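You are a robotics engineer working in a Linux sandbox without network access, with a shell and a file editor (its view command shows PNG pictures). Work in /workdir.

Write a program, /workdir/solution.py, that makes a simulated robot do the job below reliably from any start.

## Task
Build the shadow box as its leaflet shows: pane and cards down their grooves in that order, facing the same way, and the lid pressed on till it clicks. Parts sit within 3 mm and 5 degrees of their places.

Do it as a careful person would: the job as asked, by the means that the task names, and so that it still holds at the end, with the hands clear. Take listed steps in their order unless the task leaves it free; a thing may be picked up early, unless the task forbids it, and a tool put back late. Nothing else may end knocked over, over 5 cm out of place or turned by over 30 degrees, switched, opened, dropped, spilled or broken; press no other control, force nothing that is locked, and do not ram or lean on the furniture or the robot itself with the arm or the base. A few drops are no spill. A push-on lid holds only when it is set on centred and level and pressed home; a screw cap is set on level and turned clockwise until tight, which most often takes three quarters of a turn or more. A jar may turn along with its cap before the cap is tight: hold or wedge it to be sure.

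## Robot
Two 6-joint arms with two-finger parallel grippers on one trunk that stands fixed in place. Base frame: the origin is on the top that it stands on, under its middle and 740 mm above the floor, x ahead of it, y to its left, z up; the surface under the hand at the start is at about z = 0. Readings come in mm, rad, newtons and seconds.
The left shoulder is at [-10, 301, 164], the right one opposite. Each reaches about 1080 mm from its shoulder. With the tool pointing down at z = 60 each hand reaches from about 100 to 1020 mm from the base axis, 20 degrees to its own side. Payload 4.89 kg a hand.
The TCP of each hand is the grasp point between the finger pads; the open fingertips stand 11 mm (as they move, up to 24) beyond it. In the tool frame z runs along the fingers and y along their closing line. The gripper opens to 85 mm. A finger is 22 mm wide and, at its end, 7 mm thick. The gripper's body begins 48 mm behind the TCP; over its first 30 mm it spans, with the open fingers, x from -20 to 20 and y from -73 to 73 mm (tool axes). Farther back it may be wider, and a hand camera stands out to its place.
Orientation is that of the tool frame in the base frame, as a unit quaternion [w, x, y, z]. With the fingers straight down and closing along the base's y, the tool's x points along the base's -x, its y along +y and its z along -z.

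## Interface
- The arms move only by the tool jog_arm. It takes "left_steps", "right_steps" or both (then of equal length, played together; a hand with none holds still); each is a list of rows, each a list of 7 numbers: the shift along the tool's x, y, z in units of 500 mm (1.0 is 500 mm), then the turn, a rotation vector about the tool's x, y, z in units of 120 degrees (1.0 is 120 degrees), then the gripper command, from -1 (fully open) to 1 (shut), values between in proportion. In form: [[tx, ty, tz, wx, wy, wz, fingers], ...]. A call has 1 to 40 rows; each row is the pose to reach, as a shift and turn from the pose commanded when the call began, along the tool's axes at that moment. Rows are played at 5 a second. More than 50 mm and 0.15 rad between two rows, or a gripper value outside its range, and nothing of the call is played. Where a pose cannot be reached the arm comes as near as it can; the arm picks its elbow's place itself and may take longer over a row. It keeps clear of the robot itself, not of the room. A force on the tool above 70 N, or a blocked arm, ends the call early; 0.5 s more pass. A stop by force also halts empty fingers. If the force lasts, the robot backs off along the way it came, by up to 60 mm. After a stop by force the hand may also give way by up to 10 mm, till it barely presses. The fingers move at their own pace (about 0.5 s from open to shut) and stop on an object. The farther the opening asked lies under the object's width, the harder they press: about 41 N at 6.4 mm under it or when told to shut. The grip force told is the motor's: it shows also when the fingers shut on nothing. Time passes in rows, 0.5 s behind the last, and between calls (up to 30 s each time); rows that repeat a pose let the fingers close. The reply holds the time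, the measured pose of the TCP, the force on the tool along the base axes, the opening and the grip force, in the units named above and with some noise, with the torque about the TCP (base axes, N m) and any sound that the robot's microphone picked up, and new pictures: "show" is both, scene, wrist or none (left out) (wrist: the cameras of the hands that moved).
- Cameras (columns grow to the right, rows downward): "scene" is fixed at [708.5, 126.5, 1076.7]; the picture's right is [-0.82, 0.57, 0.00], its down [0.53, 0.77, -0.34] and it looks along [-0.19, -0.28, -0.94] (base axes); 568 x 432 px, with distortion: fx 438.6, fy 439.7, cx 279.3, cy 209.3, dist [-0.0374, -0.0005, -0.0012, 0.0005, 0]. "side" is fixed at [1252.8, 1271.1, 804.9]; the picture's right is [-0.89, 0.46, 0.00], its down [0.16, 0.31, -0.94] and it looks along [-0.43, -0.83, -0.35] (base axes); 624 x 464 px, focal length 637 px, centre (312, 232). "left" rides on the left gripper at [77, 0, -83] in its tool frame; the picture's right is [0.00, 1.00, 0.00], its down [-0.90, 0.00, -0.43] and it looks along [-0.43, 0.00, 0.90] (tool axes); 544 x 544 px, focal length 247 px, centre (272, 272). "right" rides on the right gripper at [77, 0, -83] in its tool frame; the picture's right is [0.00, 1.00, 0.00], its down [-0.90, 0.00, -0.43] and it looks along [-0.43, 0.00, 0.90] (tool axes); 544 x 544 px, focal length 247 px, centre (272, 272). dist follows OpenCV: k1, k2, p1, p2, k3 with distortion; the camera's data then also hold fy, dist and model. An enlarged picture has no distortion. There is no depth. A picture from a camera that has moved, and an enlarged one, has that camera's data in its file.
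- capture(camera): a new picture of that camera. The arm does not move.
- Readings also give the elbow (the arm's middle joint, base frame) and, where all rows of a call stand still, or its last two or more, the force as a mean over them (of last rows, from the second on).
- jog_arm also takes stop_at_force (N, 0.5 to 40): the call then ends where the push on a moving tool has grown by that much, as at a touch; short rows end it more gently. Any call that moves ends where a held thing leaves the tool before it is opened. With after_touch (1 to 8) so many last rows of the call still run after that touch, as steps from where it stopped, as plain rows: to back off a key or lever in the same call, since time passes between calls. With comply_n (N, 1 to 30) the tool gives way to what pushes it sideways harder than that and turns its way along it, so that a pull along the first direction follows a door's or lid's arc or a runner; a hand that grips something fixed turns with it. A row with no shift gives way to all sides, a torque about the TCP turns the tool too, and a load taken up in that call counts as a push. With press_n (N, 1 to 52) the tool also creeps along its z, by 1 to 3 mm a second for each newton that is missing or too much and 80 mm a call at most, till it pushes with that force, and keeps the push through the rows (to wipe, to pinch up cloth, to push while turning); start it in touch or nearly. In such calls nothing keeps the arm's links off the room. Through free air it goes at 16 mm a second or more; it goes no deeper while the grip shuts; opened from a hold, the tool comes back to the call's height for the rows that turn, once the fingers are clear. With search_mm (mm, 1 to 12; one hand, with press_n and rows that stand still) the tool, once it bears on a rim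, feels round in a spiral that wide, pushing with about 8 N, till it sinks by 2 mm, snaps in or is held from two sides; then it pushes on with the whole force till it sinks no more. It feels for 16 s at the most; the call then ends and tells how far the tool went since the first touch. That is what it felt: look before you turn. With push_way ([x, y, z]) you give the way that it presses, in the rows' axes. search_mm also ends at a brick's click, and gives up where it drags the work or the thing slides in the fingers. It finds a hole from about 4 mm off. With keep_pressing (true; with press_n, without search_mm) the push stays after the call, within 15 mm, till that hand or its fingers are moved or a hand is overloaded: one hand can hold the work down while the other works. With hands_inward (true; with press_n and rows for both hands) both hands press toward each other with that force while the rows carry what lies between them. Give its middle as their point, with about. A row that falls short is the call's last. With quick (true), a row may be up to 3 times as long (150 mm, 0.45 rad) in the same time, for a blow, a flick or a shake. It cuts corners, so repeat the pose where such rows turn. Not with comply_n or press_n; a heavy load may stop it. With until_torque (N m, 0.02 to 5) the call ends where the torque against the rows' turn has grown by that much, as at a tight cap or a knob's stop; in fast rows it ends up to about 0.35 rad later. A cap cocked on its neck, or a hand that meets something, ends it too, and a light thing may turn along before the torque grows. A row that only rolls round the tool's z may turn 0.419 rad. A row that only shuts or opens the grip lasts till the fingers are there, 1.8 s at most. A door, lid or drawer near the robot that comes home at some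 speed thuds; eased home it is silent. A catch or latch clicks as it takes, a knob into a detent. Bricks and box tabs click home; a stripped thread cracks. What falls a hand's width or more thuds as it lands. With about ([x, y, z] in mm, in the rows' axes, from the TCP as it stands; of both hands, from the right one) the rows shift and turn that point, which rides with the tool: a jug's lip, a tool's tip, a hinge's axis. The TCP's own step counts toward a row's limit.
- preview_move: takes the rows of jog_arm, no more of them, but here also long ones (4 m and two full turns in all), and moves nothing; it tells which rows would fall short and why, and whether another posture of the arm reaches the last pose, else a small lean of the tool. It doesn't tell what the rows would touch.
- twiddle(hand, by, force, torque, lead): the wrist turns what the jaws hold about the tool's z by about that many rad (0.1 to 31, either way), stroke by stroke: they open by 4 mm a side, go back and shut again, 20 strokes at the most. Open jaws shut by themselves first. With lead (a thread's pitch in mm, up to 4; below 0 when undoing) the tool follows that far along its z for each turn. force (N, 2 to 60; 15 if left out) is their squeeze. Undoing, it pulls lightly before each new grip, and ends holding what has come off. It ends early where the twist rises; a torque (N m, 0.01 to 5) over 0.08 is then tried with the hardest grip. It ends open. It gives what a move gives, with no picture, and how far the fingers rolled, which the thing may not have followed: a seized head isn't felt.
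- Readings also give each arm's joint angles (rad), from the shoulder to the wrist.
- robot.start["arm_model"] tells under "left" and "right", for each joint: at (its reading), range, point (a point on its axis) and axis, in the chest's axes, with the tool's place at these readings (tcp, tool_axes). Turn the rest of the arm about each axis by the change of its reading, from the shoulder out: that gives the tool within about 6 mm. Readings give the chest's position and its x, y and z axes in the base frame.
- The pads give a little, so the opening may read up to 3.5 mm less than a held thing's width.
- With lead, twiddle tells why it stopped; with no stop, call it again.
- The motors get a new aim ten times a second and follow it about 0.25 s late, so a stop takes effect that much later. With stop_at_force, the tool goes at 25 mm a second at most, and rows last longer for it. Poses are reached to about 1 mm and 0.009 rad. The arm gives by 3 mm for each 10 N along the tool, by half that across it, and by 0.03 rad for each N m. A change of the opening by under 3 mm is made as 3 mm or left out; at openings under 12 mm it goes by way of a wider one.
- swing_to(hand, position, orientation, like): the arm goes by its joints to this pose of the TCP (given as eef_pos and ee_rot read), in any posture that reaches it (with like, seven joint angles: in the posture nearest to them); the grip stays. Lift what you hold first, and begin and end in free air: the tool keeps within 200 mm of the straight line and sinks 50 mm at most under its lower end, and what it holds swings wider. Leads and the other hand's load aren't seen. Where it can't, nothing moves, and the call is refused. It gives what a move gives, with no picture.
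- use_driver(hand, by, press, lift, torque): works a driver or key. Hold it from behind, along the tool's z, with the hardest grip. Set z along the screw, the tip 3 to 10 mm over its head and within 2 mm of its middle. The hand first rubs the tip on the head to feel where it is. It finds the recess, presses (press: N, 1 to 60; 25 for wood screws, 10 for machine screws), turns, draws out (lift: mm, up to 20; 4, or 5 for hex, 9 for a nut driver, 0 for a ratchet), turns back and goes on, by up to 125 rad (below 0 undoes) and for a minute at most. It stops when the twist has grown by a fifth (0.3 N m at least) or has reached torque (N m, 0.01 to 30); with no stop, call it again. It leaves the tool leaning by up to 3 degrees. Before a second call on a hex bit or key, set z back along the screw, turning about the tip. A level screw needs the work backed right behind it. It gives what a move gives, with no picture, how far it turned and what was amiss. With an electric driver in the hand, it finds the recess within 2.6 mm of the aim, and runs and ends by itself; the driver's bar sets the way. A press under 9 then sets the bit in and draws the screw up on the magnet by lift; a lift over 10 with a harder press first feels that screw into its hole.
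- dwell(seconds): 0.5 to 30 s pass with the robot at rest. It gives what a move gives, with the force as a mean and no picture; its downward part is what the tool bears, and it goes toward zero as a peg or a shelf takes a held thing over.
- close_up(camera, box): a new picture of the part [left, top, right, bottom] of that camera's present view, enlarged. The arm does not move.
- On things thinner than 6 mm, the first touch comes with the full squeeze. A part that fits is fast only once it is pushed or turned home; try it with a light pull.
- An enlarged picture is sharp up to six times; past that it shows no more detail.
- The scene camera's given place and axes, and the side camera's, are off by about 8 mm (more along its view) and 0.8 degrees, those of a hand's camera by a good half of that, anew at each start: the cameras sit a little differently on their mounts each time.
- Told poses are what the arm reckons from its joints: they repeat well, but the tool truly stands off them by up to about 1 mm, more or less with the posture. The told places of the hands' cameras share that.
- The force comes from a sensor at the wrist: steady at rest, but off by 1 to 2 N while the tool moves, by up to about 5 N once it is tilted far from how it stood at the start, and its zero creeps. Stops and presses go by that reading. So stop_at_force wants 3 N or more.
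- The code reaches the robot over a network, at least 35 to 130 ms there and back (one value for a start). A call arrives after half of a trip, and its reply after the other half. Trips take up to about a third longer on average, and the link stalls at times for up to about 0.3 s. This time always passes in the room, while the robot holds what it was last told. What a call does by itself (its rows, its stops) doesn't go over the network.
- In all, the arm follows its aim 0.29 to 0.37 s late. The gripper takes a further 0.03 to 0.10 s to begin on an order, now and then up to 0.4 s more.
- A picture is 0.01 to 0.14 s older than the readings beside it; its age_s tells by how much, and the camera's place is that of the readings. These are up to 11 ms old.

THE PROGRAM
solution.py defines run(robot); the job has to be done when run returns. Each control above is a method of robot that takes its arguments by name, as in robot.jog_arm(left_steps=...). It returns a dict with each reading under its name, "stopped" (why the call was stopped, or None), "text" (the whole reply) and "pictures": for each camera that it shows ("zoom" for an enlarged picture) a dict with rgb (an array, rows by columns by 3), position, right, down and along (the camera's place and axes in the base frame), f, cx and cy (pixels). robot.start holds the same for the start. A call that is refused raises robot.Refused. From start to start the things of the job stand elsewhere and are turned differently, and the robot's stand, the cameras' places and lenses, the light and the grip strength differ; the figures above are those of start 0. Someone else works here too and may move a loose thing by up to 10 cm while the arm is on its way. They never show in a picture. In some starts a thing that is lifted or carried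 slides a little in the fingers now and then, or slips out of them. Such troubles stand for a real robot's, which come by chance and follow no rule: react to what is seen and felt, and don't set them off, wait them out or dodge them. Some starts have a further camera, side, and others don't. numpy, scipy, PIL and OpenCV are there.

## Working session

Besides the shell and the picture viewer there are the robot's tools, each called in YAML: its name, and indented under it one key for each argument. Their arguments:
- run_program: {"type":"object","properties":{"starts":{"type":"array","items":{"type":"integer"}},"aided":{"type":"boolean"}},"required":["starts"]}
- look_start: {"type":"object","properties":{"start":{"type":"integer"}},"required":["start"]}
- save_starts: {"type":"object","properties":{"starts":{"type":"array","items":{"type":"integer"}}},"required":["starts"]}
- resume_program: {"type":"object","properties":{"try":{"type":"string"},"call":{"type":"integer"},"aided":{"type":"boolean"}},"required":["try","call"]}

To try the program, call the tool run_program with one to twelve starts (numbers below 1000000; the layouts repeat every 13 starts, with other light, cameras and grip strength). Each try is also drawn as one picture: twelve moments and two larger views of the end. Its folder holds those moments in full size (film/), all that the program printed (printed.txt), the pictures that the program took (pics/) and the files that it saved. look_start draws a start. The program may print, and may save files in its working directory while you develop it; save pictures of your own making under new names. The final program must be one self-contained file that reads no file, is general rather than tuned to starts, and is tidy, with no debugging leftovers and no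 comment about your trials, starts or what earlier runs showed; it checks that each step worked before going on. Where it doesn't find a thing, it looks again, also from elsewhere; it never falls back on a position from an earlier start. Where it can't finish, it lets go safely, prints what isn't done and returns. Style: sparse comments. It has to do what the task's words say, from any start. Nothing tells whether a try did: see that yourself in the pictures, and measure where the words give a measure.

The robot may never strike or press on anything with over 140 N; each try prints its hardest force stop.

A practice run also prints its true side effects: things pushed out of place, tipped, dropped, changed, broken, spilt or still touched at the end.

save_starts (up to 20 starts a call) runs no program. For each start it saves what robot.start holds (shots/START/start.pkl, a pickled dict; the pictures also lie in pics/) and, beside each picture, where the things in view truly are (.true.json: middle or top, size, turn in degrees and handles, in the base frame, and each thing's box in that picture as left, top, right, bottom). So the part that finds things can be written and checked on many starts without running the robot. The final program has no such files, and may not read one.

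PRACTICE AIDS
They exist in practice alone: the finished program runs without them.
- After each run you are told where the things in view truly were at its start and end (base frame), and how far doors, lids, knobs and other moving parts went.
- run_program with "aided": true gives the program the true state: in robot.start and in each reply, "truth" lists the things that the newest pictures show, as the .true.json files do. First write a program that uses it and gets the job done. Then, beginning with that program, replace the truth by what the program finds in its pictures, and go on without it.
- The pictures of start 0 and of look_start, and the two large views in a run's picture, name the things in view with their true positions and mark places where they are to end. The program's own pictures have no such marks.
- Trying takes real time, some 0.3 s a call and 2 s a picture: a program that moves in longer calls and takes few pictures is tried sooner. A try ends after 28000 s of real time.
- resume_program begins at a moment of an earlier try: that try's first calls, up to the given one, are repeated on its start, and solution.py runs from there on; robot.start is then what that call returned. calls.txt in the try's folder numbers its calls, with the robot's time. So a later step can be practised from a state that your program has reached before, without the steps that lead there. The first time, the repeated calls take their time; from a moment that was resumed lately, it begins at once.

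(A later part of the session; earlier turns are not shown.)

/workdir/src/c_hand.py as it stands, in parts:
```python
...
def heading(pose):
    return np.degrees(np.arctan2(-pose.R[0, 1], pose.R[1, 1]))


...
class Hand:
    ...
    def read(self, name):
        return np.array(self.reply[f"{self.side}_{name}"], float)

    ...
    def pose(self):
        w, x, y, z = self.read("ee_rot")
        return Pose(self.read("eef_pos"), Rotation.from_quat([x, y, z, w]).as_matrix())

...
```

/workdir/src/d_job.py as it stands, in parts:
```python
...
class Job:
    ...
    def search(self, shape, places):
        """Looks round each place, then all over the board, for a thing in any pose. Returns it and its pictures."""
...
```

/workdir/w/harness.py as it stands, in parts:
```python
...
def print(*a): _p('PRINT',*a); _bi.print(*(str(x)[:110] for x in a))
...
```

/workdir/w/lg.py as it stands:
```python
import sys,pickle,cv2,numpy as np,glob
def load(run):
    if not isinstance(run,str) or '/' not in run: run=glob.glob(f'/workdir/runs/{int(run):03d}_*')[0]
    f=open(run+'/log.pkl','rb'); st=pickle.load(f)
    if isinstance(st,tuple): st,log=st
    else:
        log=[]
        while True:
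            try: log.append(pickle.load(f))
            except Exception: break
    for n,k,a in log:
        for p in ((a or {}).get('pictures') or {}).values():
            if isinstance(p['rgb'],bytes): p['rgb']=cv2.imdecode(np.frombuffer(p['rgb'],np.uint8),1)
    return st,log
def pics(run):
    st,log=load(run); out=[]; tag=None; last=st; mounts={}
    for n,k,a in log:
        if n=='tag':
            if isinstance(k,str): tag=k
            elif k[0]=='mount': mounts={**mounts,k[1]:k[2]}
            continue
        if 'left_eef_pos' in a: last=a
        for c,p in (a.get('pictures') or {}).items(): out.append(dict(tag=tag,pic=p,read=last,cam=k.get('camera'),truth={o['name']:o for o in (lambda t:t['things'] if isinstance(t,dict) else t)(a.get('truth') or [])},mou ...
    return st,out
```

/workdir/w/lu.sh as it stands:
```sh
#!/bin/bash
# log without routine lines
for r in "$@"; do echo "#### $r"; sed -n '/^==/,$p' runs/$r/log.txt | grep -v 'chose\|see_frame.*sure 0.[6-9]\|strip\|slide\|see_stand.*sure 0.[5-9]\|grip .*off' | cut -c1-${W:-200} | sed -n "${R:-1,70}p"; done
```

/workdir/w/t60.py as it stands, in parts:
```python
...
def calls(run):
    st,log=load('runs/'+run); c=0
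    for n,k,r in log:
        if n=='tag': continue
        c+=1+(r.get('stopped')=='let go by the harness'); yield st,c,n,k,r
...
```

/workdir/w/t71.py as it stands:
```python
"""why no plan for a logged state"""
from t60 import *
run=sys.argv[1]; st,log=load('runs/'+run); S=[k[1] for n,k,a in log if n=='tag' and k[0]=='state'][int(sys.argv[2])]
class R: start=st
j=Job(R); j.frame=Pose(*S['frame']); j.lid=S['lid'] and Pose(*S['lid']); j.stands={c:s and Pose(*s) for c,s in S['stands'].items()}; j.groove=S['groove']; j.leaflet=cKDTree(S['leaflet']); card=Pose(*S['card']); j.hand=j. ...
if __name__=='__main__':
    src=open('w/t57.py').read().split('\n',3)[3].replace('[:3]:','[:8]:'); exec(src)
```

```bash
cd /workdir && export PYTHONPATH=$PYTHONPATH:w && cat > w/t75.py <<'E'
from t60 import *
run,a,b=sys.argv[1],int(sys.argv[2]),int(sys.argv[3])
for st,c,n,k,r in calls(run):
    if a<=c<=b and n=='jog_arm':
        side=[x for x in k if x.endswith('_steps')][0][:-6]
        class R: start=st
        h=Hand(R,side); h.reply=r
        t=r.get('truth') or []; t=t['things'] if isinstance(t,dict) else t
        print(c,side,len(k[side+'_steps']),{x:(np.round(y,2).tolist() if x=='push_way' else y) for x,y in k.items() if x not in(side+'_steps','show')},h.pose.p,np.round(h.pose.R[:,2],3).tolist(),'hd %.1f'%heading(h.pose),'F',r[side+'_wrist_force'],r[side+'_wrist_torque'],r[side+'_opening'],r.get('heard'),(r['stopped'] or '')[:50])
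        if len(sys.argv)>4: print('     ',[(o['name'],o['centre'],o['yaw'],o['tilt']) for o in t if sys.argv[4] in o['name']])
E
python3 w/t75.py 022_start209 600 612 box; python3 w/t75.py 022_start209 654 660 box
```

```text
601 left 9 {} [444.4 -51.8 205.8] [0.003, 0.0, -1.0] hd -89.7 F [1.2, 0.3, -0.6] [-0.03, 0.18, 0.0] 21.6 None 
      [('shadow box frame', [445.0, -52.0, 70.0], 90.0, 0), ('shadow box lid', [444.0, -52.0, 185.0], -94.0, 0), ('shadow box board', [470.0, -50.0, 13.0], 90.0, 0), ('shadow box leaflet', [183.0, -120.0, 133.0], 89.0, 0)]
602 left 3 {'stop_at_force': 6} [444.9 -52.1 175.2] [0.003, 0.0, -1.0] hd -89.7 F [0.3, 0.6, -0.4] [-0.1, 0.05, 0.02] 21.6 None 
      [('shadow box frame', [445.0, -52.0, 70.0], 90.0, 0), ('shadow box lid', [445.0, -52.0, 154.0], -94.0, 0), ('shadow box board', [470.0, -50.0, 13.0], 90.0, 0), ('shadow box leaflet', [183.0, -120.0, 133.0], 89.0, 0)]
603 left 2 {} [444.9 -52.1 175.4] [0.003, 0.0, -1.0] hd -89.7 F [0.4, 0.4, -0.4] [-0.06, 0.07, 0.02] 21.6 None 
      [('shadow box frame', [445.0, -52.0, 70.0], 90.0, 0), ('shadow box lid', [445.0, -52.0, 155.0], -94.0, 0), ('shadow box board', [470.0, -50.0, 13.0], 90.0, 0), ('shadow box leaflet', [183.0, -120.0, 133.0], 89.0, 0)]
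604 left 2 {} [444.9 -52.1 175.4] [0.003, 0.0, -1.0] hd -89.7 F [0.4, 0.4, -0.1] [-0.06, 0.06, 0.02] 21.6 None 
      [('shadow box frame', [445.0, -52.0, 70.0], 90.0, 0), ('shadow box lid', [445.0, -52.0, 155.0], -94.0, 0), ('shadow box board', [470.0, -50.0, 13.0], 90.0, 0), ('shadow box leaflet', [183.0, -120.0, 133.0], 89.0, 0)]
605 left 2 {} [445.  -51.9 175.2] [-0.004, -0.007, -1.0] hd -89.7 F [0.5, 0.2, -0.4] [-0.04, 0.07, 0.01] 21.6 None 
      [('shadow box frame', [445.0, -52.0, 70.0], 90.0, 0), ('shadow box lid', [445.0, -52.0, 154.0], -94.0, 0), ('shadow box board', [470.0, -50.0, 13.0], 90.0, 0), ('shadow box leaflet', [183.0, -120.0, 133.0], 89.0, 0)]
606 left 13 {'stop_at_force': 6} [444.6 -51.9 167.5] [-0.001, -0.004, -1.0] hd -89.6 F [0.7, 0.4, 0.4] [-0.06, 0.09, 0.01] 21.6 None stopped in row 9 (left hand): the force on the too
      [('shadow box frame', [445.0, -52.0, 70.0], 90.0, 0), ('shadow box lid', [444.0, -52.0, 147.0], -94.0, 0), ('shadow box board', [470.0, -50.0, 13.0], 90.0, 0), ('shadow box leaflet', [183.0, -120.0, 133.0], 89.0, 0)]
607 left 10 {'press_n': 25, 'push_way': [0.0, 0.0, 1.0]} [444.8 -52.  167.5] [0.0, -0.003, -1.0] hd -89.6 F [-3.6, 4.4, 24.5] [0.05, 0.24, 0.02] 21.6 None 
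      [('shadow box frame', [445.0, -52.0, 69.0], 90.0, 0), ('shadow box lid', [445.0, -52.0, 146.0], -94.0, 0), ('shadow box board', [470.0, -50.0, 13.0], 90.0, 0), ('shadow box leaflet', [183.0, -120.0, 133.0], 89.0, 0)]
608 left 10 {'press_n': 38, 'push_way': [0.0, 0.0, 1.0]} [445.  -52.2 167.4] [0.003, -0.006, -1.0] hd -89.6 F [-4.1, 4.0, 37.3] [0.15, 0.28, 0.04] 21.6 None 
      [('shadow box frame', [445.0, -52.0, 69.0], 90.0, 0), ('shadow box lid', [445.0, -52.0, 146.0], -94.0, 0), ('shadow box board', [470.0, -50.0, 13.0], 90.0, 0), ('shadow box leaflet', [183.0, -120.0, 133.0], 89.0, 0)]
609 left 10 {'press_n': 50, 'push_way': [0.0, -0.0, 1.0]} [445.3 -52.5 167.2] [0.003, -0.006, -1.0] hd -89.6 F [-6.9, 6.5, 50.4] [0.23, 0.35, 0.01] 21.6 None 
      [('shadow box frame', [445.0, -52.0, 69.0], 90.0, 0), ('shadow box lid', [445.0, -53.0, 146.0], -94.0, 0), ('shadow box board', [470.0, -50.0, 13.0], 90.0, 0), ('shadow box leaflet', [183.0, -120.0, 133.0], 89.0, 0)]
610 left 2 {} [445.5 -52.6 167.2] [0.003, -0.006, -1.0] hd -89.6 F [-6.3, 6.0, 50.6] [0.24, 0.36, 0.03] 21.6 None 
      [('shadow box frame', [445.0, -52.0, 69.0], 90.0, 0), ('shadow box lid', [445.0, -53.0, 146.0], -94.0, 0), ('shadow box board', [470.0, -50.0, 13.0], 90.0, 0), ('shadow box leaflet', [183.0, -120.0, 133.0], 89.0, 0)]
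611 right 2 {} [ 349.5 -265.2  760.4] [0.645, -0.004, -0.765] hd -0.1 F [1.4, -0.6, -1.5] [0.05, -0.01, 0.11] 14.0 None 
      [('shadow box frame', [445.0, -52.0, 69.0], 90.0, 0), ('shadow box lid', [446.0, -53.0, 146.0], -94.0, 0), ('shadow box board', [470.0, -50.0, 13.0], 90.0, 0), ('shadow box leaflet', [183.0, -120.0, 133.0], 89.0, 0)]
612 right 4 {} [ 349.5 -265.3  760.4] [0.645, -0.004, -0.765] hd -0.1 F [1.5, -0.7, -1.6] [0.05, -0.02, 0.12] 14.0 None 
      [('shadow box frame', [446.0, -53.0, 69.0], 90.0, 0), ('shadow box lid', [446.0, -53.0, 146.0], -94.0, 0), ('shadow box board', [470.0, -50.0, 13.0], 90.0, 0), ('shadow box leaflet', [183.0, -120.0, 133.0], 89.0, 0)]
655 left 9 {} [445.4 -52.8 205.4] [0.001, -0.001, -1.0] hd -90.2 F [0.8, 0.2, -0.6] [-0.03, 0.13, -0.01] 22.1 None 
      [('shadow box frame', [446.0, -53.0, 70.0], 90.0, 0), ('shadow box lid', [445.0, -53.0, 184.0], -90.0, 0), ('shadow box board', [470.0, -50.0, 13.0], 90.0, 0), ('shadow box leaflet', [183.0, -120.0, 133.0], 89.0, 0)]
656 left 3 {'stop_at_force': 6} [445.  -52.6 174.9] [0.001, -0.001, -1.0] hd -90.2 F [0.3, 0.7, -0.8] [-0.11, 0.06, 0.0] 22.1 None 
      [('shadow box frame', [446.0, -53.0, 70.0], 90.0, 0), ('shadow box lid', [445.0, -52.0, 154.0], -90.0, 0), ('shadow box board', [470.0, -50.0, 13.0], 90.0, 0), ('shadow box leaflet', [183.0, -120.0, 133.0], 89.0, 0)]
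657 left 13 {'stop_at_force': 6} [445.4 -52.9 163.1] [-0.001, 0.001, -1.0] hd -89.7 F [0.4, 0.3, 0.5] [-0.09, 0.0, 0.01] 22.1 None stopped in row 12 (left hand): the force on the to
      [('shadow box frame', [445.0, -52.0, 70.0], 90.0, 0), ('shadow box lid', [445.0, -52.0, 142.0], -90.0, 0), ('shadow box board', [470.0, -50.0, 13.0], 90.0, 0), ('shadow box leaflet', [183.0, -120.0, 133.0], 89.0, 0)]
658 left 10 {'press_n': 25, 'push_way': [-0.0, 0.0, 1.0]} [445.7 -52.9 161.4] [0.0, 0.0, -1.0] hd -89.7 F [-4.4, 4.6, 24.6] [0.05, 0.17, 0.0] 22.1 snap 
      [('shadow box frame', [445.0, -52.0, 69.0], 90.0, 0), ('shadow box lid', [445.0, -52.0, 141.0], -90.0, 0), ('shadow box board', [470.0, -50.0, 13.0], 90.0, 0), ('shadow box leaflet', [183.0, -120.0, 133.0], 89.0, 0)]
659 left 4 {} [445.6 -53.  161.5] [0.0, 0.0, -1.0] hd -89.7 F [0.2, 0.0, -0.3] [0.0, 0.03, -0.01] 49.9 None 
      [('shadow box frame', [445.0, -52.0, 70.0], 90.0, 0), ('shadow box lid', [445.0, -52.0, 141.0], -90.0, 0), ('shadow box board', [470.0, -50.0, 13.0], 90.0, 0), ('shadow box leaflet', [183.0, -120.0, 133.0], 89.0, 0)]
660 left 4 {} [444.9 -52.3 190.3] [0.0, 0.0, -1.0] hd -89.7 F [0.3, 0.5, -0.1] [-0.08, 0.05, -0.02] 49.9 None 
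      [('shadow box frame', [445.0, -52.0, 70.0], 90.0, 0), ('shadow box lid', [445.0, -52.0, 141.0], -90.0, 0), ('shadow box board', [470.0, -50.0, 13.0], 90.0, 0), ('shadow box leaflet', [183.0, -120.0, 133.0], 89.0, 0)]
```

```bash
cd /workdir && export PYTHONPATH=$PYTHONPATH:w && python3 w/t60.py 022_start210 398 404 t | cut -c1-420; python3 w/t60.py 022_start209 609 615 | cut -c1-300
```

```text
399 left 33 [ 452.3 -192.4  330.4] z [-0.19  0.25 -0.95] hd 55 q [0.83 1.01 0.   0.02 0.72 1.6  1.78] spare -17 
    fk [[299.0, 151.0, 391.0], [527.0, -96.0, 592.0], [433.0, -182.0, 592.0], [479.0, -228.0, 466.0], [452.0, -193.0, 331.0]]
    model elbow [303. 157. 392.] w1 [ 553. -125.  614.] knuckle [ 434. -182.  591.] wrist [ 498. -252.  560.]
time: 1102.2
left_eef_pos: [452.3, -192.4, 330.4]
left_ee_rot: [-0.028, -0.451, 0.878, 0.155]
left_wrist_force: [-0.5, -0.4, 0.8]
left_wrist_torque: [-0.01, -0.08, -0.01]
left_opening: 26.5
left_finger_force: 0.1
left_joint angles: [0.826, 1.009, 0.0, 0.023, 0.717, 1.599, 1.78]
left_elbow: [299.0, 150.9, 390.1]
left hand out of reach, approached as far as the arm can: row 15 (row 15: joint 3 at its end (1 is at the shoulder); short by 9.0 mm and 0.122 rad)
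right_eef_pos: [350.5, -265.5, 759.9]
right_ee_rot: [0.345, 0.001, 0.939, 0.0]
right_wrist_force: [-1.3, 1.8, 1.2]
right_wrist_torque: [-0.
400 left 2 [ 452.2 -192.4  330.4] z [-0.19  0.25 -0.95] hd 55 q [0.83 1.01 0.   0.02 0.72 1.6  1.78] spare -17 
    fk [[299.0, 151.0, 390.0], [527.0, -96.0, 592.0], [433.0, -182.0, 592.0], [479.0, -228.0, 466.0], [452.0, -193.0, 331.0]]
    model elbow [303. 157. 393.] w1 [ 553. -125.  614.] knuckle [ 434. -182.  591.] wrist [ 498. -252.  560.]
time: 1103.3
left_eef_pos: [452.2, -192.4, 330.4]
left_ee_rot: [-0.028, -0.451, 0.878, 0.155]
left_wrist_force: [-0.2, -0.3, 0.8]
left_mean force: [-0.29, -0.5, 0.87]
left_wrist_torque: [-0.01, -0.05, 0.0]
left_opening: 26.5
left_finger_force: 0.1
left_joint angles: [0.826, 1.011, 0.0, 0.019, 0.716, 1.6, 1.78]
left_elbow: [299.0, 150.9, 390.1]
right_eef_pos: [350.5, -265.4, 759.9]
right_ee_rot: [0.345, 0.001, 0.939, 0.0]
right_wrist_force: [-1.5, 1.6, 1.2]
right_mean force: [-1.31, 1.83, 1.28]
right_wrist_torque: [-0.13, -0.02, -0.15]
right_opening: 13.9
right_finger_force: 0.0
right_joint ang
401 right 2 [ 350.5 -265.4  759.9] z [ 0.65 -0.   -0.76] hd 0 q [ 0.14 -0.36  0.    0.98  1.32  1.66  0.11] spare 80 
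    fk [[-90.0, -434.0, 562.0], [136.0, -402.0, 880.0], [119.0, -276.0, 880.0], [259.0, -265.0, 868.0], [351.0, -265.0, 759.0]]
    model elbow [ -89. -441.  562.] w1 [ 162. -397.  917.] knuckle [ 118. -276.  880.] wrist [ 194. -265.  944.]
time: 1104.5
left_eef_pos: [452.2, -192.4, 330.4]
left_ee_rot: [-0.028, -0.451, 0.878, 0.155]
left_wrist_force: [-0.1, -0.4, 0.9]
left_mean force: [-0.29, -0.49, 0.89]
left_wrist_torque: [0.0, -0.04, 0.0]
left_opening: 26.5
left_finger_force: 0.0
left_joint angles: [0.826, 1.011, 0.0, 0.019, 0.716, 1.6, 1.78]
left_elbow: [299.0, 150.9, 390.1]
right_eef_pos: [350.5, -265.4, 759.9]
right_ee_rot: [0.345, 0.001, 0.939, 0.0]
right_wrist_force: [-0.9, 1.8, 1.1]
right_mean force: [-1.3, 1.87, 1.31]
right_wrist_torque: [-0.15, 0.03, -0.16]
right_opening: 13.9
right_finger_force: 0.0
right_joint angles
402 left 4 [ 452.2 -192.4  330.4] z [-0.19  0.25 -0.95] hd 55 q [0.83 1.01 0.   0.02 0.72 1.6  1.78] spare -17 
    fk [[299.0, 151.0, 390.0], [527.0, -96.0, 592.0], [433.0, -182.0, 592.0], [479.0, -228.0, 466.0], [452.0, -193.0, 331.0]]
    model elbow [303. 157. 393.] w1 [ 553. -125.  614.] knuckle [ 434. -182.  591.] wrist [ 498. -252.  560.]
time: 1106.0
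left_eef_pos: [452.2, -192.4, 330.4]
left_ee_rot: [-0.028, -0.451, 0.878, 0.155]
left_wrist_force: [-0.4, -0.6, 0.9]
left_mean force: [-0.29, -0.49, 0.85]
left_wrist_torque: [0.01, -0.08, -0.01]
left_opening: 26.5
left_finger_force: 0.0
left_joint angles: [0.826, 1.011, 0.0, 0.019, 0.716, 1.6, 1.78]
left_elbow: [299.0, 150.9, 390.1]
right_eef_pos: [350.5, -265.4, 759.9]
right_ee_rot: [0.345, 0.001, 0.939, 0.0]
right_wrist_force: [-1.4, 2.1, 1.4]
right_mean force: [-1.29, 1.81, 1.25]
right_wrist_torque: [-0.18, 0.01, -0.19]
right_opening: 13.9
right_finger_force: 0.1
right_joint an
403 left 4 [ 452.2 -192.2  332.1] z [-0.19  0.25 -0.95] hd 55 q [0.83 1.01 0.   0.02 0.72 1.6  1.78] spare -17 
    fk [[299.0, 151.0, 391.0], [526.0, -96.0, 593.0], [433.0, -182.0, 593.0], [479.0, -227.0, 467.0], [452.0, -193.0, 332.0]]
    model elbow [305. 154. 387.] w1 [ 552. -124.  617.] knuckle [ 433. -182.  593.] wrist [ 498. -252.  562.]
time: 1106.9
left_eef_pos: [452.2, -192.2, 332.1]
left_ee_rot: [-0.028, -0.451, 0.878, 0.154]
left_wrist_force: [-0.1, -0.9, 0.9]
left_wrist_torque: [0.07, -0.05, -0.02]
left_opening: 26.5
left_finger_force: 0.1
left_joint angles: [0.826, 1.009, 0.0, 0.019, 0.716, 1.599, 1.78]
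left_elbow: [299.1, 150.9, 391.2]
left hand out of reach, approached as far as the arm can: row 1 (row 1: joint 3 at its end (1 is at the shoulder); short by 8.0 mm and 0.0 rad)
right_eef_pos: [350.5, -265.4, 759.9]
right_ee_rot: [0.345, 0.001, 0.939, 0.0]
right_wrist_force: [-1.2, 1.8, 1.2]
right_wrist_torque: [-0.15, 0
404 left 23 [347.6 264.4 760.2] z [ 0.65  0.   -0.76] hd 0 q [ 0.15 -0.36  0.    0.98  1.32  1.67  0.12] spare 80 
    fk [[-90.0, 436.0, 561.0], [134.0, 402.0, 881.0], [115.0, 276.0, 881.0], [255.0, 264.0, 869.0], [347.0, 264.0, 761.0]]
    model elbow [-89. 444. 561.] w1 [161. 396. 917.] knuckle [115. 276. 880.] wrist [191. 264. 945.]
time: 1112.3
left_eef_pos: [347.6, 264.4, 760.2]
left_ee_rot: [0.345, 0.0, 0.939, 0.001]
left_wrist_force: [2.6, -1.7, 0.7]
left_wrist_torque: [0.21, 0.31, 0.16]
left_opening: 26.5
left_finger_force: 0.1
left_joint angles: [0.154, -0.363, 0.0, 0.981, 1.316, 1.67, 0.117]
left_elbow: [-90.0, 436.1, 561.1]
right_eef_pos: [350.6, -265.4, 759.9]
right_ee_rot: [0.345, 0.001, 0.939, 0.0]
right_wrist_force: [-1.0, 1.8, 1.2]
right_wrist_torque: [-0.15, 0.04, -0.15]
right_opening: 13.9
right_finger_force: 0.1
right_joint angles: [0.141, -0.361, 0.0, 0.983, 1.318, 1.662, 0.11]
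right_elbow: [-90.0, -434.1
609 left 10 [445.3 -52.5 167.2] z [ 0.   -0.01 -1.  ] hd -90 q [ 0.67  0.32  0.    1.67  1.99  1.57 -0.9 ] spare 225 
610 left 2 [445.5 -52.6 167.2] z [ 0.   -0.01 -1.  ] hd -90 q [ 0.67  0.32  0.    1.67  1.99  1.57 -0.9 ] spare 225 
611 right 2 [ 349.5 -265.2  760.4] z [ 0.64 -0.   -0.76] hd 0 q [ 0.15 -0.36  0.    0.98  1.31  1.67  0.11] spare 78 
612 right 4 [ 349.5 -265.3  760.4] z [ 0.64 -0.   -0.76] hd 0 q [ 0.15 -0.36  0.    0.98  1.31  1.67  0.11] spare 78 
613 right 2 [ 349.5 -265.3  760.4] z [ 0.64 -0.   -0.76] hd 0 q [ 0.15 -0.36  0.    0.98  1.31  1.67  0.11] spare 78 
614 left 10 [444.9 -52.3 307. ] z [-0. -0. -1.] hd -90 q [ 0.66  0.24  0.    1.4   1.64  1.57 -0.9 ] spare 174 
615 left 2 [444.9 -52.3 306.9] z [-0. -0. -1.] hd -90 q [ 0.66  0.24  0.    1.4   1.64  1.57 -0.9 ] spare 174 
```

```bash
cd /workdir && export PYTHONPATH=$PYTHONPATH:w && W=170 R=1,200 w/lu.sh 022_start214 022_start220 | grep -v 'shut\|stop\]\|heard' | head -120; cat w/t57.py
```

```text
#### 022_start214
== yellow 28 365 MB
  topple 1
PRINT yellow: toppled by the harness
  53 hunt yellow [ 419.2 -222.5   27.7] 42.7 sure 0.61 err [ 0.2 -0.7  1.5] 42.7 tilt 90
  60 hunt yellow [ 419.7 -222.5   27.1] 35.3 sure 0.87 err [ 0.7 -0.7  1. ] 35.3 tilt 90
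  lies n [0.0, 0.0, -1.0] up [1.0, 0.0, 0.0] corners [28. 28. 28. 28.]
   [moved] 71 teal scenery card [422.0, -220.0, 59.0] [420.0, -217.0, 59.0] 90.0 0
  72 scooped right off [-0.7 -1.8 -1.9] tilt 90 tip [  0.  60. -84.] tool z [0.0, -0.71, -0.71] grip 19.6 1.9
  77 hunt yellow [480.6  41.7 295.7] -180.0 sure 0.86 err [ 0.6 -0.3 -0.9] 0.0 tilt 55
  86 see_frame box frame [445.1  -0.4 129. ] 0.1 sure 0.51 err [ 0.1 -0.4 -1. ] 0.1 tilt 0
  end [-27.   0.   3.] 90.0 0
== pink 96 464 MB
  topple -1
PRINT pink: toppled by the harness
  120 hunt pink [380.2 225.3  29.7] 179.9 sure 0.51 err [-0.1  0.  -1.7] -11.1 tilt 105
  127 hunt pink [380.6 225.3  29.9] 179.5 sure 0.67 err [ 0.2 -0.  -1.4] -11.5 tilt 105
  lies n [-0.25, 0.0, 0.97] up [-0.95, -0.21, -0.25] corners [ 8.  1. 25. 33.]
  136 scooped left off [ 1.7 -2.5  1.8] tilt 143 tip [  0.   65.  -91.3] tool z [-0.33, -0.47, -0.82] grip 20.5 1.9
  142 hunt pink [490.8  51.9 314.9] 0.3 sure 0.83 err [ 0.6 -0.5  0.3] -1.7 tilt 83
  end [-18.  -1.   3.] 90.0 0
== teal 167 464 MB
  topple 1
PRINT teal: toppled by the harness
  191 hunt teal [ 499.5 -220.4   27.3] 8.3 sure 0.76 err [ 0.5 -0.9  1. ] 8.3 tilt 90
  198 hunt teal [ 499.5 -220.5   27.3] -5.6 sure 0.85 err [ 0.5 -0.9  1.2] -5.6 tilt 90
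  lies n [0.0, -0.0, -1.0] up [1.0, 0.01, 0.0] corners [28. 28. 28. 28.]
PRINT DEAD teal the fingers can't get at a dropped piece where it lies
  end [   4. -220.  -44.] 90.0 90
== blue 205 464 MB
  topple 1
PRINT blue: toppled by the harness
  229 hunt blue [ 678.6 -221.    -0.2] -180.0 sure 0.65 err [ 0.8 -0.5  0.5] 2.0 tilt 107
  236 hunt blue [ 678.4 -221.2   -0.3] -179.9 sure 0.80 err [ 0.6 -0.7  0.6] 2.1 tilt 107
  lies n [-0.3, -0.0, -0.95] up [0.95, -0.03, -0.3] corners [ 1.  0. 30. 31.]
  251 scooped right off [ 3.7 -1.6 -1.3] tilt 135 tip [  0.   62.9 -92.9] tool z [0.26, -0.51, -0.82] grip 20.3 1.9
  256 hunt blue [493.1 150.3 324.9] 179.0 sure 0.89 err [ 0.4 -0.4 -0.3] 2.0 tilt 72
  end [ 0. -1.  3.] 90.0 0
== purple 282 464 MB
  topple 1
PRINT purple: toppled by the harness
  306 hunt purple [469.7 222.1  23.9] 146.2 sure 0.52 err [ 0.7  0.  -1.8] -33.8 tilt 90
  313 hunt purple [469.5 222.   24.6] 76.4 sure 0.80 err [ 0.5  0.  -1.4] 76.4 tilt 90
  lies n [-0.0, -0.0, -1.0] up [1.0, -0.0, -0.0] corners [26. 25. 25. 26.]
   [moved] 326 white rimmed pane [570.0, 220.0, 59.0] [573.0, 220.0, 59.0] 90.0 4
  328 scooped left off [-3.1 -2.6  1.3] tilt 82 tip [  0.  -60.3 -34.6] tool z [-0.18, 0.69, -0.7] grip 19.6 1.9
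  334 hunt purple [479.9 -26.2 310.7] -180.0 sure 0.70 err [ 0.2 -1.   1.1] 0.0 tilt 36
  end [ 9. -2.  3.] 90.0 0
== black 360 464 MB
  topple -1
PRINT black: toppled by the harness
  384 hunt black [ 405.2 -222.6   28.5] -73.3 sure 0.75 err [ 0.2 -0.2  0.5] -72.3 tilt 90
  391 hunt black [ 405.  -222.3   28.1] -3.0 sure 0.91 err [0.  0.1 0.3] -2.0 tilt 90
  lies n [-0.0, 0.0, 1.0] up [-1.0, 0.01, -0.0] corners [27. 27. 27. 28.]
   [moved] 394 shadow box leaflet [182.0, -14.0, 133.0] [191.0, -11.0, 133.0] 89.0 0
   [moved] 405 teal scenery card [449.0, -220.0, 26.0] [461.0, -226.0, 71.0] 84.0 59
PRINT black: the right arm did not get through: stopped in row 17 (right hand): the held thing left the tool; the commanded pose is now the measured one
   [moved] 410 teal scenery card [461.0, -226.0, 71.0] [467.0, -229.0, 261.0] 82.0 52
   [moved] 412 teal scenery card [467.0, -229.0, 261.0] [465.0, -227.0, 60.0] 82.0 54
   [moved] 413 teal scenery card [465.0, -227.0, 60.0] [467.0, -229.0, 58.0] 87.0 47
   [moved] 414 teal scenery card [467.0, -229.0, 58.0] [480.0, -236.0, 26.0] 87.0 90
  424 hunt black [ 441.9 -229.8   27.8] 144.9 sure 0.78 err [ 0.6 -0.2 -0.1] -29.1 tilt 90
  431 hunt black [ 442.  -229.7   28.2] 160.4 sure 0.90 err [ 0.7 -0.1  0.5] -13.6 tilt 90
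  lies n [-0.0, 0.0, 1.0] up [-0.99, 0.11, -0.01] corners [27. 27. 28. 28.]
   [moved] 442 teal scenery card [479.0, -239.0, 25.0] [479.0, -234.0, 47.0] 86.0 90
PRINT black: the right arm did not get through: stopped in row 11 (right hand): the held thing left the tool; the commanded pose is now the measured one
   [moved] 447 teal scenery card [479.0, -235.0, 47.0] [480.0, -223.0, 268.0] 86.0 89
   [moved] 449 teal scenery card [481.0, -222.0, 268.0] [482.0, -222.0, 75.0] 86.0 89
   [moved] 450 teal scenery card [482.0, -222.0, 75.0] [484.0, -220.0, 64.0] 89.0 76
   [moved] 451 teal scenery card [484.0, -220.0, 64.0] [489.0, -210.0, 10.0] 83.0 90
  461 hunt black [ 536.3 -271.8   12.4] 141.2 sure 0.74 err [ 0.3 -0.8  0.2] -21.8 tilt 90
  468 hunt black [ 536.  -271.8   12.8] 163.5 sure 0.85 err [ 0.  -0.7  0.4] 0.5 tilt 90
  lies n [-0.01, 0.0, 1.0] up [-0.96, 0.28, -0.01] corners [11. 11. 12. 12.]
PRINT DEAD black the fingers can't get at a dropped piece where it lies
  end [  43. -257.  -58.] 73.0 90
== pane 475 464 MB
  topple 1
PRINT pane: toppled by the harness
  500 hunt pane [565.5 219.5 108.7] 0.0 sure 0.51 err [ 0.1 -0.5 -0.2] 0.0 tilt 3
  507 hunt pane [565.7 219.5 108.1] 0.3 sure 0.52 err [-0.3 -0.8 -0.9] 0.3 tilt 3
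  lies n [1.0, 0.0, 0.05] up [-0.05, 0.0, 1.0] corners [109. 108.   9.   9.]
  end [27.  0.  3.] 90.0 0
== lid 528
  531 pick_lid box lid [580.6   0.   21.1] 0.1 sure 0.80 err [ 0.6  0.  -0.4] 0.1 tilt 0
  533 pick_lid box lid [580.2  -0.   21.4] 0.1 sure 0.80 err [ 0.2 -0.  -0.1] 0.1 tilt 0
  547 lid_is_on box lid [445.9   0.  136.6] 0.1 sure 0.82 err [0.9 0.  0.1] 0.1 tilt 0
END 555 464 MB
#### 022_start220
== yellow 28 361 MB
  topple 1
PRINT yellow: toppled by the harness
  55 hunt yellow [ 426.6 -309.    79.4] -0.9 sure 0.56 err [ 0.2  0.8 -1.6] 0.1 tilt 56
  61 hunt yellow [ 425.7 -308.4   81.1] -0.7 sure 0.59 err [-0.2  1.2 -0.6] 0.3 tilt 56
  lies n [0.56, -0.01, -0.83] up [0.83, -0.01, 0.56] corners [80. 80. 24. 24.]
   [moved] 75 teal scenery card [427.0, -307.0, 59.0] [430.0, -308.0, 59.0] 89.0 4
   [moved] 76 teal scenery card [430.0, -308.0, 59.0] [427.0, -308.0, 59.0] 89.0 0
  76 scooped right off [-18.1  -2.4 -23.2] tilt 65 tip [  0.   53.6 -72.4] tool z [0.23, -0.68, -0.69] grip 31.5 2.0
  81 hunt yellow [490.  130.8 300.2] -179.8 sure 0.87 err [ 0.1  0.7 -1.1] 0.2 tilt 67
  87 hunt yellow [490.5 140.6 338.2] -179.8 sure 0.86 err [ 0.5  0.7 -0.6] 0.2 tilt 55
  102 see_frame box frame [447.4 -99.8 128. ] 0.4 sure 0.55 err [ 0.4  0.2 -2. ] 0.4 tilt 0
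  end [-27.  -2.   3.] 91.0 0
== pink 124 497 MB
  topple 1
PRINT pink: toppled by the harness
  148 hunt pink [405.9 129.6 117.9] -0.4 sure 0.59 err [-0.3  0.9 -0.6] 0.6 tilt 14
  155 hunt pink [406.1 129.7 117.9] -0.3 sure 0.85 err [-0.2  1.  -0.6] 0.7 tilt 14
  lies n [0.97, -0.01, -0.25] up [0.25, -0.0, 0.97] corners [118. 118.  21.  21.]
  end [-18.  -1.   3.] 91.0 0
== teal 184 497 MB
  topple -1
PRINT teal: toppled by the harness
  215 hunt teal [ 328.6 -304.7   24.8] -151.7 sure 0.66 err [-0.4  0.6 -0.8] 26.3 tilt 90
  221 hunt teal [ 328.9 -304.9   25. ] -138.5 sure 0.80 err [-0.1  0.5 -0.8] 39.5 tilt 90
  lies n [-0.0, -0.0, 1.0] up [-1.0, -0.03, -0.0] corners [24. 24. 25. 24.]
PRINT teal: the fingers stand too far apart for it
  252 hunt teal [ 342.7 -312.1   24.5] 146.2 sure 0.64 err [ 0.3  0.4 -1.2] -46.8 tilt 90
  258 hunt teal [ 343.  -312.2   25. ] -144.7 sure 0.79 err [ 0.6  0.3 -0.7] 22.3 tilt 90
  lies n [-0.01, -0.0, 1.0] up [-0.97, -0.23, -0.01] corners [24. 24. 25. 24.]
  271 scooped left off [-3.  -1.4  0.4] tilt 88 tip [  0.  60. -32.] tool z [0.17, -0.69, -0.71] grip 31.0 2.0
  276 hunt teal [489.9  61.  338.1] 0.1 sure 0.75 err [0.7 0.5 0. ] 0.1 tilt 49
from t56 import *
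s,name,way=int(sys.argv[1]),sys.argv[2],int(sys.argv[3])
j=layout(s); kind,card=toppled(j,name,way); j.groove=ORDER.index(name)
others=j.clutter(); things=j.clutter(card(CARD_BODY)); balls=gripper(26); rows=[]
def why(h,path):
    poses = [path[0]] + [between(a, b, s) for a, b in zip(path, path[1:]) for s in (0.25, 0.5, 0.75, 1)]
    out=[]
    for pose in poses:
        b,sp=h.links(pose); d,i=things.query(b[:,:3]); g=np.minimum(d,b[:,2]-9)-b[:,3]; out.append([*g.reshape(7,12).min(1),sp])
    m=np.min(out,0); return int(m.argmin()),round(m.min())
seen={}
for cost,held,path,_ in scoops(card):
    gap=clearance(placed(balls,*path),things)
    if gap>0.3 and closes_freely(path[-1],others):
        g=path[-1]; key=tuple(g.R[:,2].round(2))+(tuple(g.R[:,0].round(1)),)
        high = Pose([*path[0].p[:2], SAFE_Z], path[0].R)
        w=[why(h,[high,path[0],path[-1]]) for h in j.hands]
        if key not in seen or max(x[1] for x in w)>max(x[1] for x in seen[key][2]): seen[key]=(round(gap,1),held.inverse()([0,0,24]).round(),w,held)
for k,v in sorted(seen.items(),key=lambda kv:-max(x[1] for x in kv[1][2]))[:3]:
    print(np.array(k[:3]),np.array(k[3]),*v[:3],[bool(j.plan_meeting(h,v[3])) for h in j.hands])
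```

```bash
cd /workdir && export PYTHONPATH=$PYTHONPATH:w && for f in runs/0{1,2}*/log.txt; do sed -n '/== lid/,$p' $f | awk -v f=$f '/see_frame/{z=$0} /slide/{s=$0} /\[stop\]/{if(s!=""){print f; print z; print s; print $0; s=""}}' ; done 2>/dev/null | python3 -c "
import sys,re
L=sys.stdin.read().split('\n')
for i in range(0,len(L)-3,4):
    try:
        fz=float(re.search(r'\[([^\]]*)\]',L[i+1]).group(1).split()[2]); tip=float(re.search(r'tip \[([^\]]*)\]',L[i+2]).group(1).split()[2]); z=float(re.findall(r'\[([^\]]*)\]',L[i+3])[1].split(',')[2]); tz=re.search(r'tool z \[([^\]]*)\]',L[i+2]).group(1)
        print(L[i][5:18],round(z-(fz+6+tip+24*-float(tz.split(',')[2])),1),end='; ')
    except Exception as e: print('?',end='')
"
```

```text
014_start130/ 2.2; 014_start131/ 2.0; 014_start133/ 2.4; 015_start129/ 1.0; 022_start209/ 6.3; 022_start209/ 2.0; 022_start210/ 2.0; 022_start214/ 3.1; 022_start220/ 3.0; 
```

```bash
cd /workdir && export PYTHONPATH=$PYTHONPATH:w && python3 w/t71.py 022_start214 2; W=170 R=1,200 w/lu.sh 022_start220 | grep -v 'shut\|stop\]\|heard' | sed -n '/== blue/,/== purple/p'; python3 w/t71.py 022_start220 3;  W=170 R=1,200 w/lu.sh 022_start209 022_start210 | grep -B4 DEAD
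```

```text
[ 0.2   0.78 -0.59] [-1.   0.3 -0. ] 2.4 [  0. -60. -90.] [(7, -193), (0, -5)] [True, True]
[ 0.61  0.36 -0.71] [-0.5  0.9 -0. ] 1.5 [  0. -64. -89.] [(7, -8), (7, -161)] [True, True]
[-0.36  0.61 -0.71] [-0.9 -0.5 -0. ] 0.3 [  0. -59. -38.] [(7, -238), (0, -12)] [True, True]
[-0.36  0.61 -0.71] [0.9 0.5 0. ] 0.7 [  0. -61. -55.] [(7, -232), (0, -13)] [True, True]
[-0.01  0.81 -0.59] [1. 0. 0.] 1.8 [  0. -57. -93.] [(7, -223), (0, -13)] [True, True]
[-0.01  0.81 -0.59] [-1. -0. -0.] 1.8 [  0. -57. -93.] [(7, -223), (0, -13)] [True, True]
[ 0.18  0.68 -0.71] [-1.   0.3 -0. ] 2.2 [  0. -60. -90.] [(7, -164), (0, -13)] [True, True]
[ 0.7   0.41 -0.59] [-0.5  0.9 -0. ] 0.7 [  0. -64. -82.] [(7, -13), (2, -225)] [True, True]
== blue 300 497 MB
  topple -1
PRINT blue: toppled by the harness
  325 hunt blue [ 508.8 -309.3   24.2] 99.2 sure 0.50 err [ 0.8  0.  -1.8] -79.8 tilt 90
  331 hunt blue [ 509.  -309.6   23.8] 103.4 sure 0.56 err [ 1.  -0.3 -2.1] -75.6 tilt 90
  lies n [-0.0, 0.01, 1.0] up [-1.0, 0.01, -0.0] corners [23. 22. 22. 24.]
PRINT DEAD blue the fingers can't get at a dropped piece where it lies
  end [ 110. -209.  -44.] 89.0 90
== purple 338 497 MB
[-0.39  0.7  -0.6 ] [-0.9 -0.5  0. ] 0.9 [  0. -61. -27.] [(7, -379), (0, -38)] [True, True]
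[-0.39  0.7  -0.6 ] [ 0.9  0.5 -0. ] 0.9 [  0. -61. -27.] [(7, -379), (0, -38)] [True, True]
[-0.17  0.68 -0.71] [-1.  -0.2  0. ] 1.0 [  0. -60. -81.] [(7, -358), (0, -39)] [True, True]
[-0.17  0.68 -0.71] [ 1.   0.2 -0. ] 1.0 [  0. -60. -81.] [(7, -358), (0, -39)] [True, True]
[-0.2   0.78 -0.6 ] [-1.  -0.2  0. ] 1.1 [  0. -60. -90.] [(7, -397), (0, -42)] [True, True]
[-0.2   0.78 -0.6 ] [ 1.   0.2 -0. ] 1.1 [  0. -60. -90.] [(7, -397), (0, -42)] [True, True]
[-0.34  0.61 -0.71] [-0.9 -0.5  0. ] 0.8 [  0. -61. -27.] [(7, -344), (0, -43)] [True, True]
[-0.34  0.61 -0.71] [ 0.9  0.5 -0. ] 0.8 [  0. -61. -27.] [(7, -344), (0, -43)] [True, True]
PRINT pane: toppled by the harness
  575 hunt pane [583.7 170.6  10. ] -4.4 sure 0.65 err [-0.3  0.1  0.6] -2.4 tilt 90
  582 hunt pane [583.9 170.7  10.7] -23.1 sure 0.88 err [-0.1  0.2  0.8] -21.1 tilt 90
  lies n [0.0, -0.0, -1.0] up [1.0, -0.03, 0.0] corners [12. 12. 12. 12.]
PRINT DEAD pane the fingers can't get at a dropped piece where it lies
--
PRINT blue: toppled by the harness
  295 hunt blue [ 691.5 -343.9   10.2] 38.1 sure 0.35 err [-1.4  0.8 -0.3] 40.1 tilt 90
  298 hunt blue [ 691.3 -344.3   11.4] -3.7 sure 0.60 err [-1.7  0.2  1. ] -1.7 tilt 90
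  lies n [0.01, -0.0, -1.0] up [1.0, -0.03, 0.01] corners [12. 12. 12. 12.]
PRINT DEAD blue the fingers can't get at a dropped piece where it lies
--
  541 hunt black [ 498.  -338.    30.3] 13.9 sure 0.46 err [-2.9  0.6  1.2] 12.9 tilt 90
  547 hunt black [ 495.7 -337.9   32.9] 8.6 sure 0.40 err [-4.9  0.6  1. ] 7.6 tilt 90
  lies n [-0.12, -0.02, 0.99] up [-0.99, -0.01, -0.12] corners [19. 21. 33. 31.]
PRINT black: the left arm did not get through: it fell short
PRINT DEAD black the black piece could not be fitted
--
PRINT pane: toppled by the harness
  580 hunt pane [699.9  97.2  -8.5] 178.4 sure 0.60 err [-0.6 -0.2 -0.6] 2.4 tilt 108
  587 hunt pane [699.9  97.6  -8.4] 179.1 sure 0.86 err [-0.6  0.3 -0.3] 3.1 tilt 108
  lies n [-0.3, 0.0, -0.95] up [0.95, -0.07, -0.3] corners [-6. -9. 22. 24.]
PRINT DEAD pane the fingers can't get at a dropped piece where it lies
```

```bash
cd /workdir && export PYTHONPATH=$PYTHONPATH:w && ls shots | tr '\n' ' '; cat > w/t76.py <<'E'
import json,glob,os
for s in sorted(map(int,os.listdir('shots'))):
    T={}
    for f in glob.glob(f'shots/{s}/pics/*.true.json'):
        t=json.load(open(f)); t=t['things'] if isinstance(t,dict) else t
        for o in t: T[o['name']]=o
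    g=lambda k:[o for n,o in T.items() if k in n][0]
    b=g('board'); print(s,b['centre'],b['yaw'],b.get('size'),'frame',g('box frame')['centre'][:2],'lid',g('box lid')['centre'][:2],[ (c[:3],int(g(c)['centre'][0]),int(g(c)['centre'][1]-b['centre'][1])) for c in ("yellow", "pink", "teal", "blue", "purple", "black", "pane")])
E
python3 w/t76.py | head -30; cat w/dev.py; cat w/t74.py
```

```text
0 1 10 11 12 2 3 4 5 6 7 8 9 import sys,time; sys.path.insert(0,'w')
from lg import *
np.set_printoptions(precision=2,suppress=True,linewidth=200)
import glob as _g
for f in ('a_base','b_fit','b_find','c_hand','c_plan','d_job'): exec(open(f'/workdir/src/{f}.py').read())
def views_of(run,prefix):
    st,P=pics('runs/'+run)
    class R: start=st
    H={s:Hand(R,s) for s in('left','right')}
    for p in P:
        if not (p['tag'] or '').startswith(prefix): continue
        h=H[p['cam']]; h.reply=p['read']; h.mount=p['mounts'].get(p['cam'],h.mount)
        v=h.view(p['pic']); v.truth=p['truth']; v.tag=p['tag']; v.hand=h; v.tool=h.pose; v.opening=float(h.read('opening'))
        yield v
def tru(v,name): return [o for n,o in v.truth.items() if name in n][0]
def draw(v,shape,pose,label='',size=480,im=None):
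    if im is None: im=np.ascontiguousarray(v.rgb[...,::-1].astype(np.uint8))
    uv=v.project(pose(shape.points)); fc=shape.facing(pose.p[None],pose.R[None],v)[0]
    for q,s in zip(uv[fc],v.shows(uv)[fc]): cv2.circle(im,tuple(int(c) for c in np.clip((q-0.5)*16,-1e5,1e5)),14,(0,255,0) if s else (0,0,255),-1,cv2.LINE_AA,4)
    cv2.putText(im,label,(4,16),0,0.55,(255,0,255),1)
    return im
def sheet(ims,c=4,size=480,out='w/m.png'):
    ims=[cv2.resize(i,(size,size),interpolation=cv2.INTER_AREA) for i in ims]
    while len(ims)%c: ims.append(np.zeros_like(ims[0]))
    cv2.imwrite(out,np.vstack([np.hstack(ims[i:i+c]) for i in range(0,len(ims),c)]))
def groups(run,prefix='circle'):
    G={}
    for v in views_of(run,prefix): G.setdefault(v.tag.split()[-1],[]).append(v)
    return G
def bgr(v): return np.ascontiguousarray(v.rgb[...,::-1].astype(np.uint8))
def circles(run,limit=99):
    """lists of views, one per circle"""
    st,log=load('runs/'+run)
    class R: start=st
    H={s:Hand(R,s) for s in('left','right')}; last=st; tag=''; mounts={}; cur=[]; c=0; out=0
    ends={int(l.split()[0]) for l in open('runs/'+run+'/log.txt') if ' hunt ' in l}
    for n,k,a in log:
        if n=='tag':
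            if isinstance(k,str): tag=k
            elif k[0]=='mount': mounts[k[1]]=k[2]
            continue
        c+=1+(a.get('stopped')=='let go by the harness')
        if 'left_eef_pos' in a: last=a
        for cam,p in (a.get('pictures') or {}).items():
            if not tag.startswith('circle'): continue
            h=H[k['camera']]; h.reply=last; h.mount=mounts[h.side]; v=h.view(p); v.call=c; v.name=tag.split()[-1]
            t=a.get('truth') or []; v.truth={o['name']:o for o in (t['things'] if isinstance(t,dict) else t)}
            cur.append(v)
            if c in ends:
                yield cur; cur=[]; out+=1
                if out>=limit: return
    if cur: yield cur
def dataset(pat='*'):
    import pickle,glob
    for fn in sorted(glob.glob(f'/workdir/w/set/{pat}.pkl')):
        d=pickle.load(open(fn,'rb')); V=[]
        for e in d['views']:
            v=View.__new__(View); v.__dict__.update(e); v.rgb=cv2.imdecode(e['png'],1).astype(np.float32); v.maps={}
            v.clear=np.unpackbits(e['clear'])[:v.rgb[...,0].size].reshape(v.rgb.shape[:2]); V.append(v)
        yield fn.split('/')[-1][:-4],d['name'],Pose(*d['P']),Pose.flat(*(d['frame'] or (445,0))[:2],130,0),V
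from t60 import *
np.set_printoptions(precision=2,suppress=True)
run,a,b=sys.argv[1],int(sys.argv[2]),int(sys.argv[3]); H=None
for st,c,n,k,r in calls(run):
    class R: start=st
    H=H or {s:Hand(R,s) for s in('left','right')}
    if n!='jog_arm': continue
    side=[x for x in k if x.endswith('_steps')][0][:-6]; h=H[side]; row=np.array(k[side+'_steps'][-1]); h.reply=r
    goal=h.aim@Pose(row[:3]*500,Rotation.from_rotvec(row[3:6]*np.radians(120)).as_matrix()); miss=np.linalg.norm(h.pose.p-goal.p)
    h.aim=h.pose if r['stopped'] or miss>15 else goal.toward(h.pose,0.3*(miss<2))
    if a<=c<=b: print(c,side,len(k[side+'_steps']),'row',row[:3]*500,row[3:6]*120,'goal',goal.p,'miss',h.pose.p-goal.p,np.degrees(goal.R@goal.gap(h.pose)[1]),'q',r[side+'_joint angles'])Traceback (most recent call last):
  File "/workdir/w/t76.py", line 8, in <module>
    b=g('board'); print(s,b['centre'],b['yaw'],b.get('size'),'frame',g('box frame')['centre'][:2],'lid',g('box lid')['centre'][:2],[ (c[:3],int(g(c)['centre'][0]),int(g(c)['centre'][1]-b['centre'][1])) for c in ("yellow", "pink", "teal", "blue", "purple", "black", "pane")])
  File "/workdir/w/t76.py", line 7, in <lambda>
    g=lambda k:[o for n,o in T.items() if k in n][0]
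               ~~~~~~~~~~~~~~~~~~~~~~~~~~~~~~~~~~^^^
IndexError: list index out of range
```

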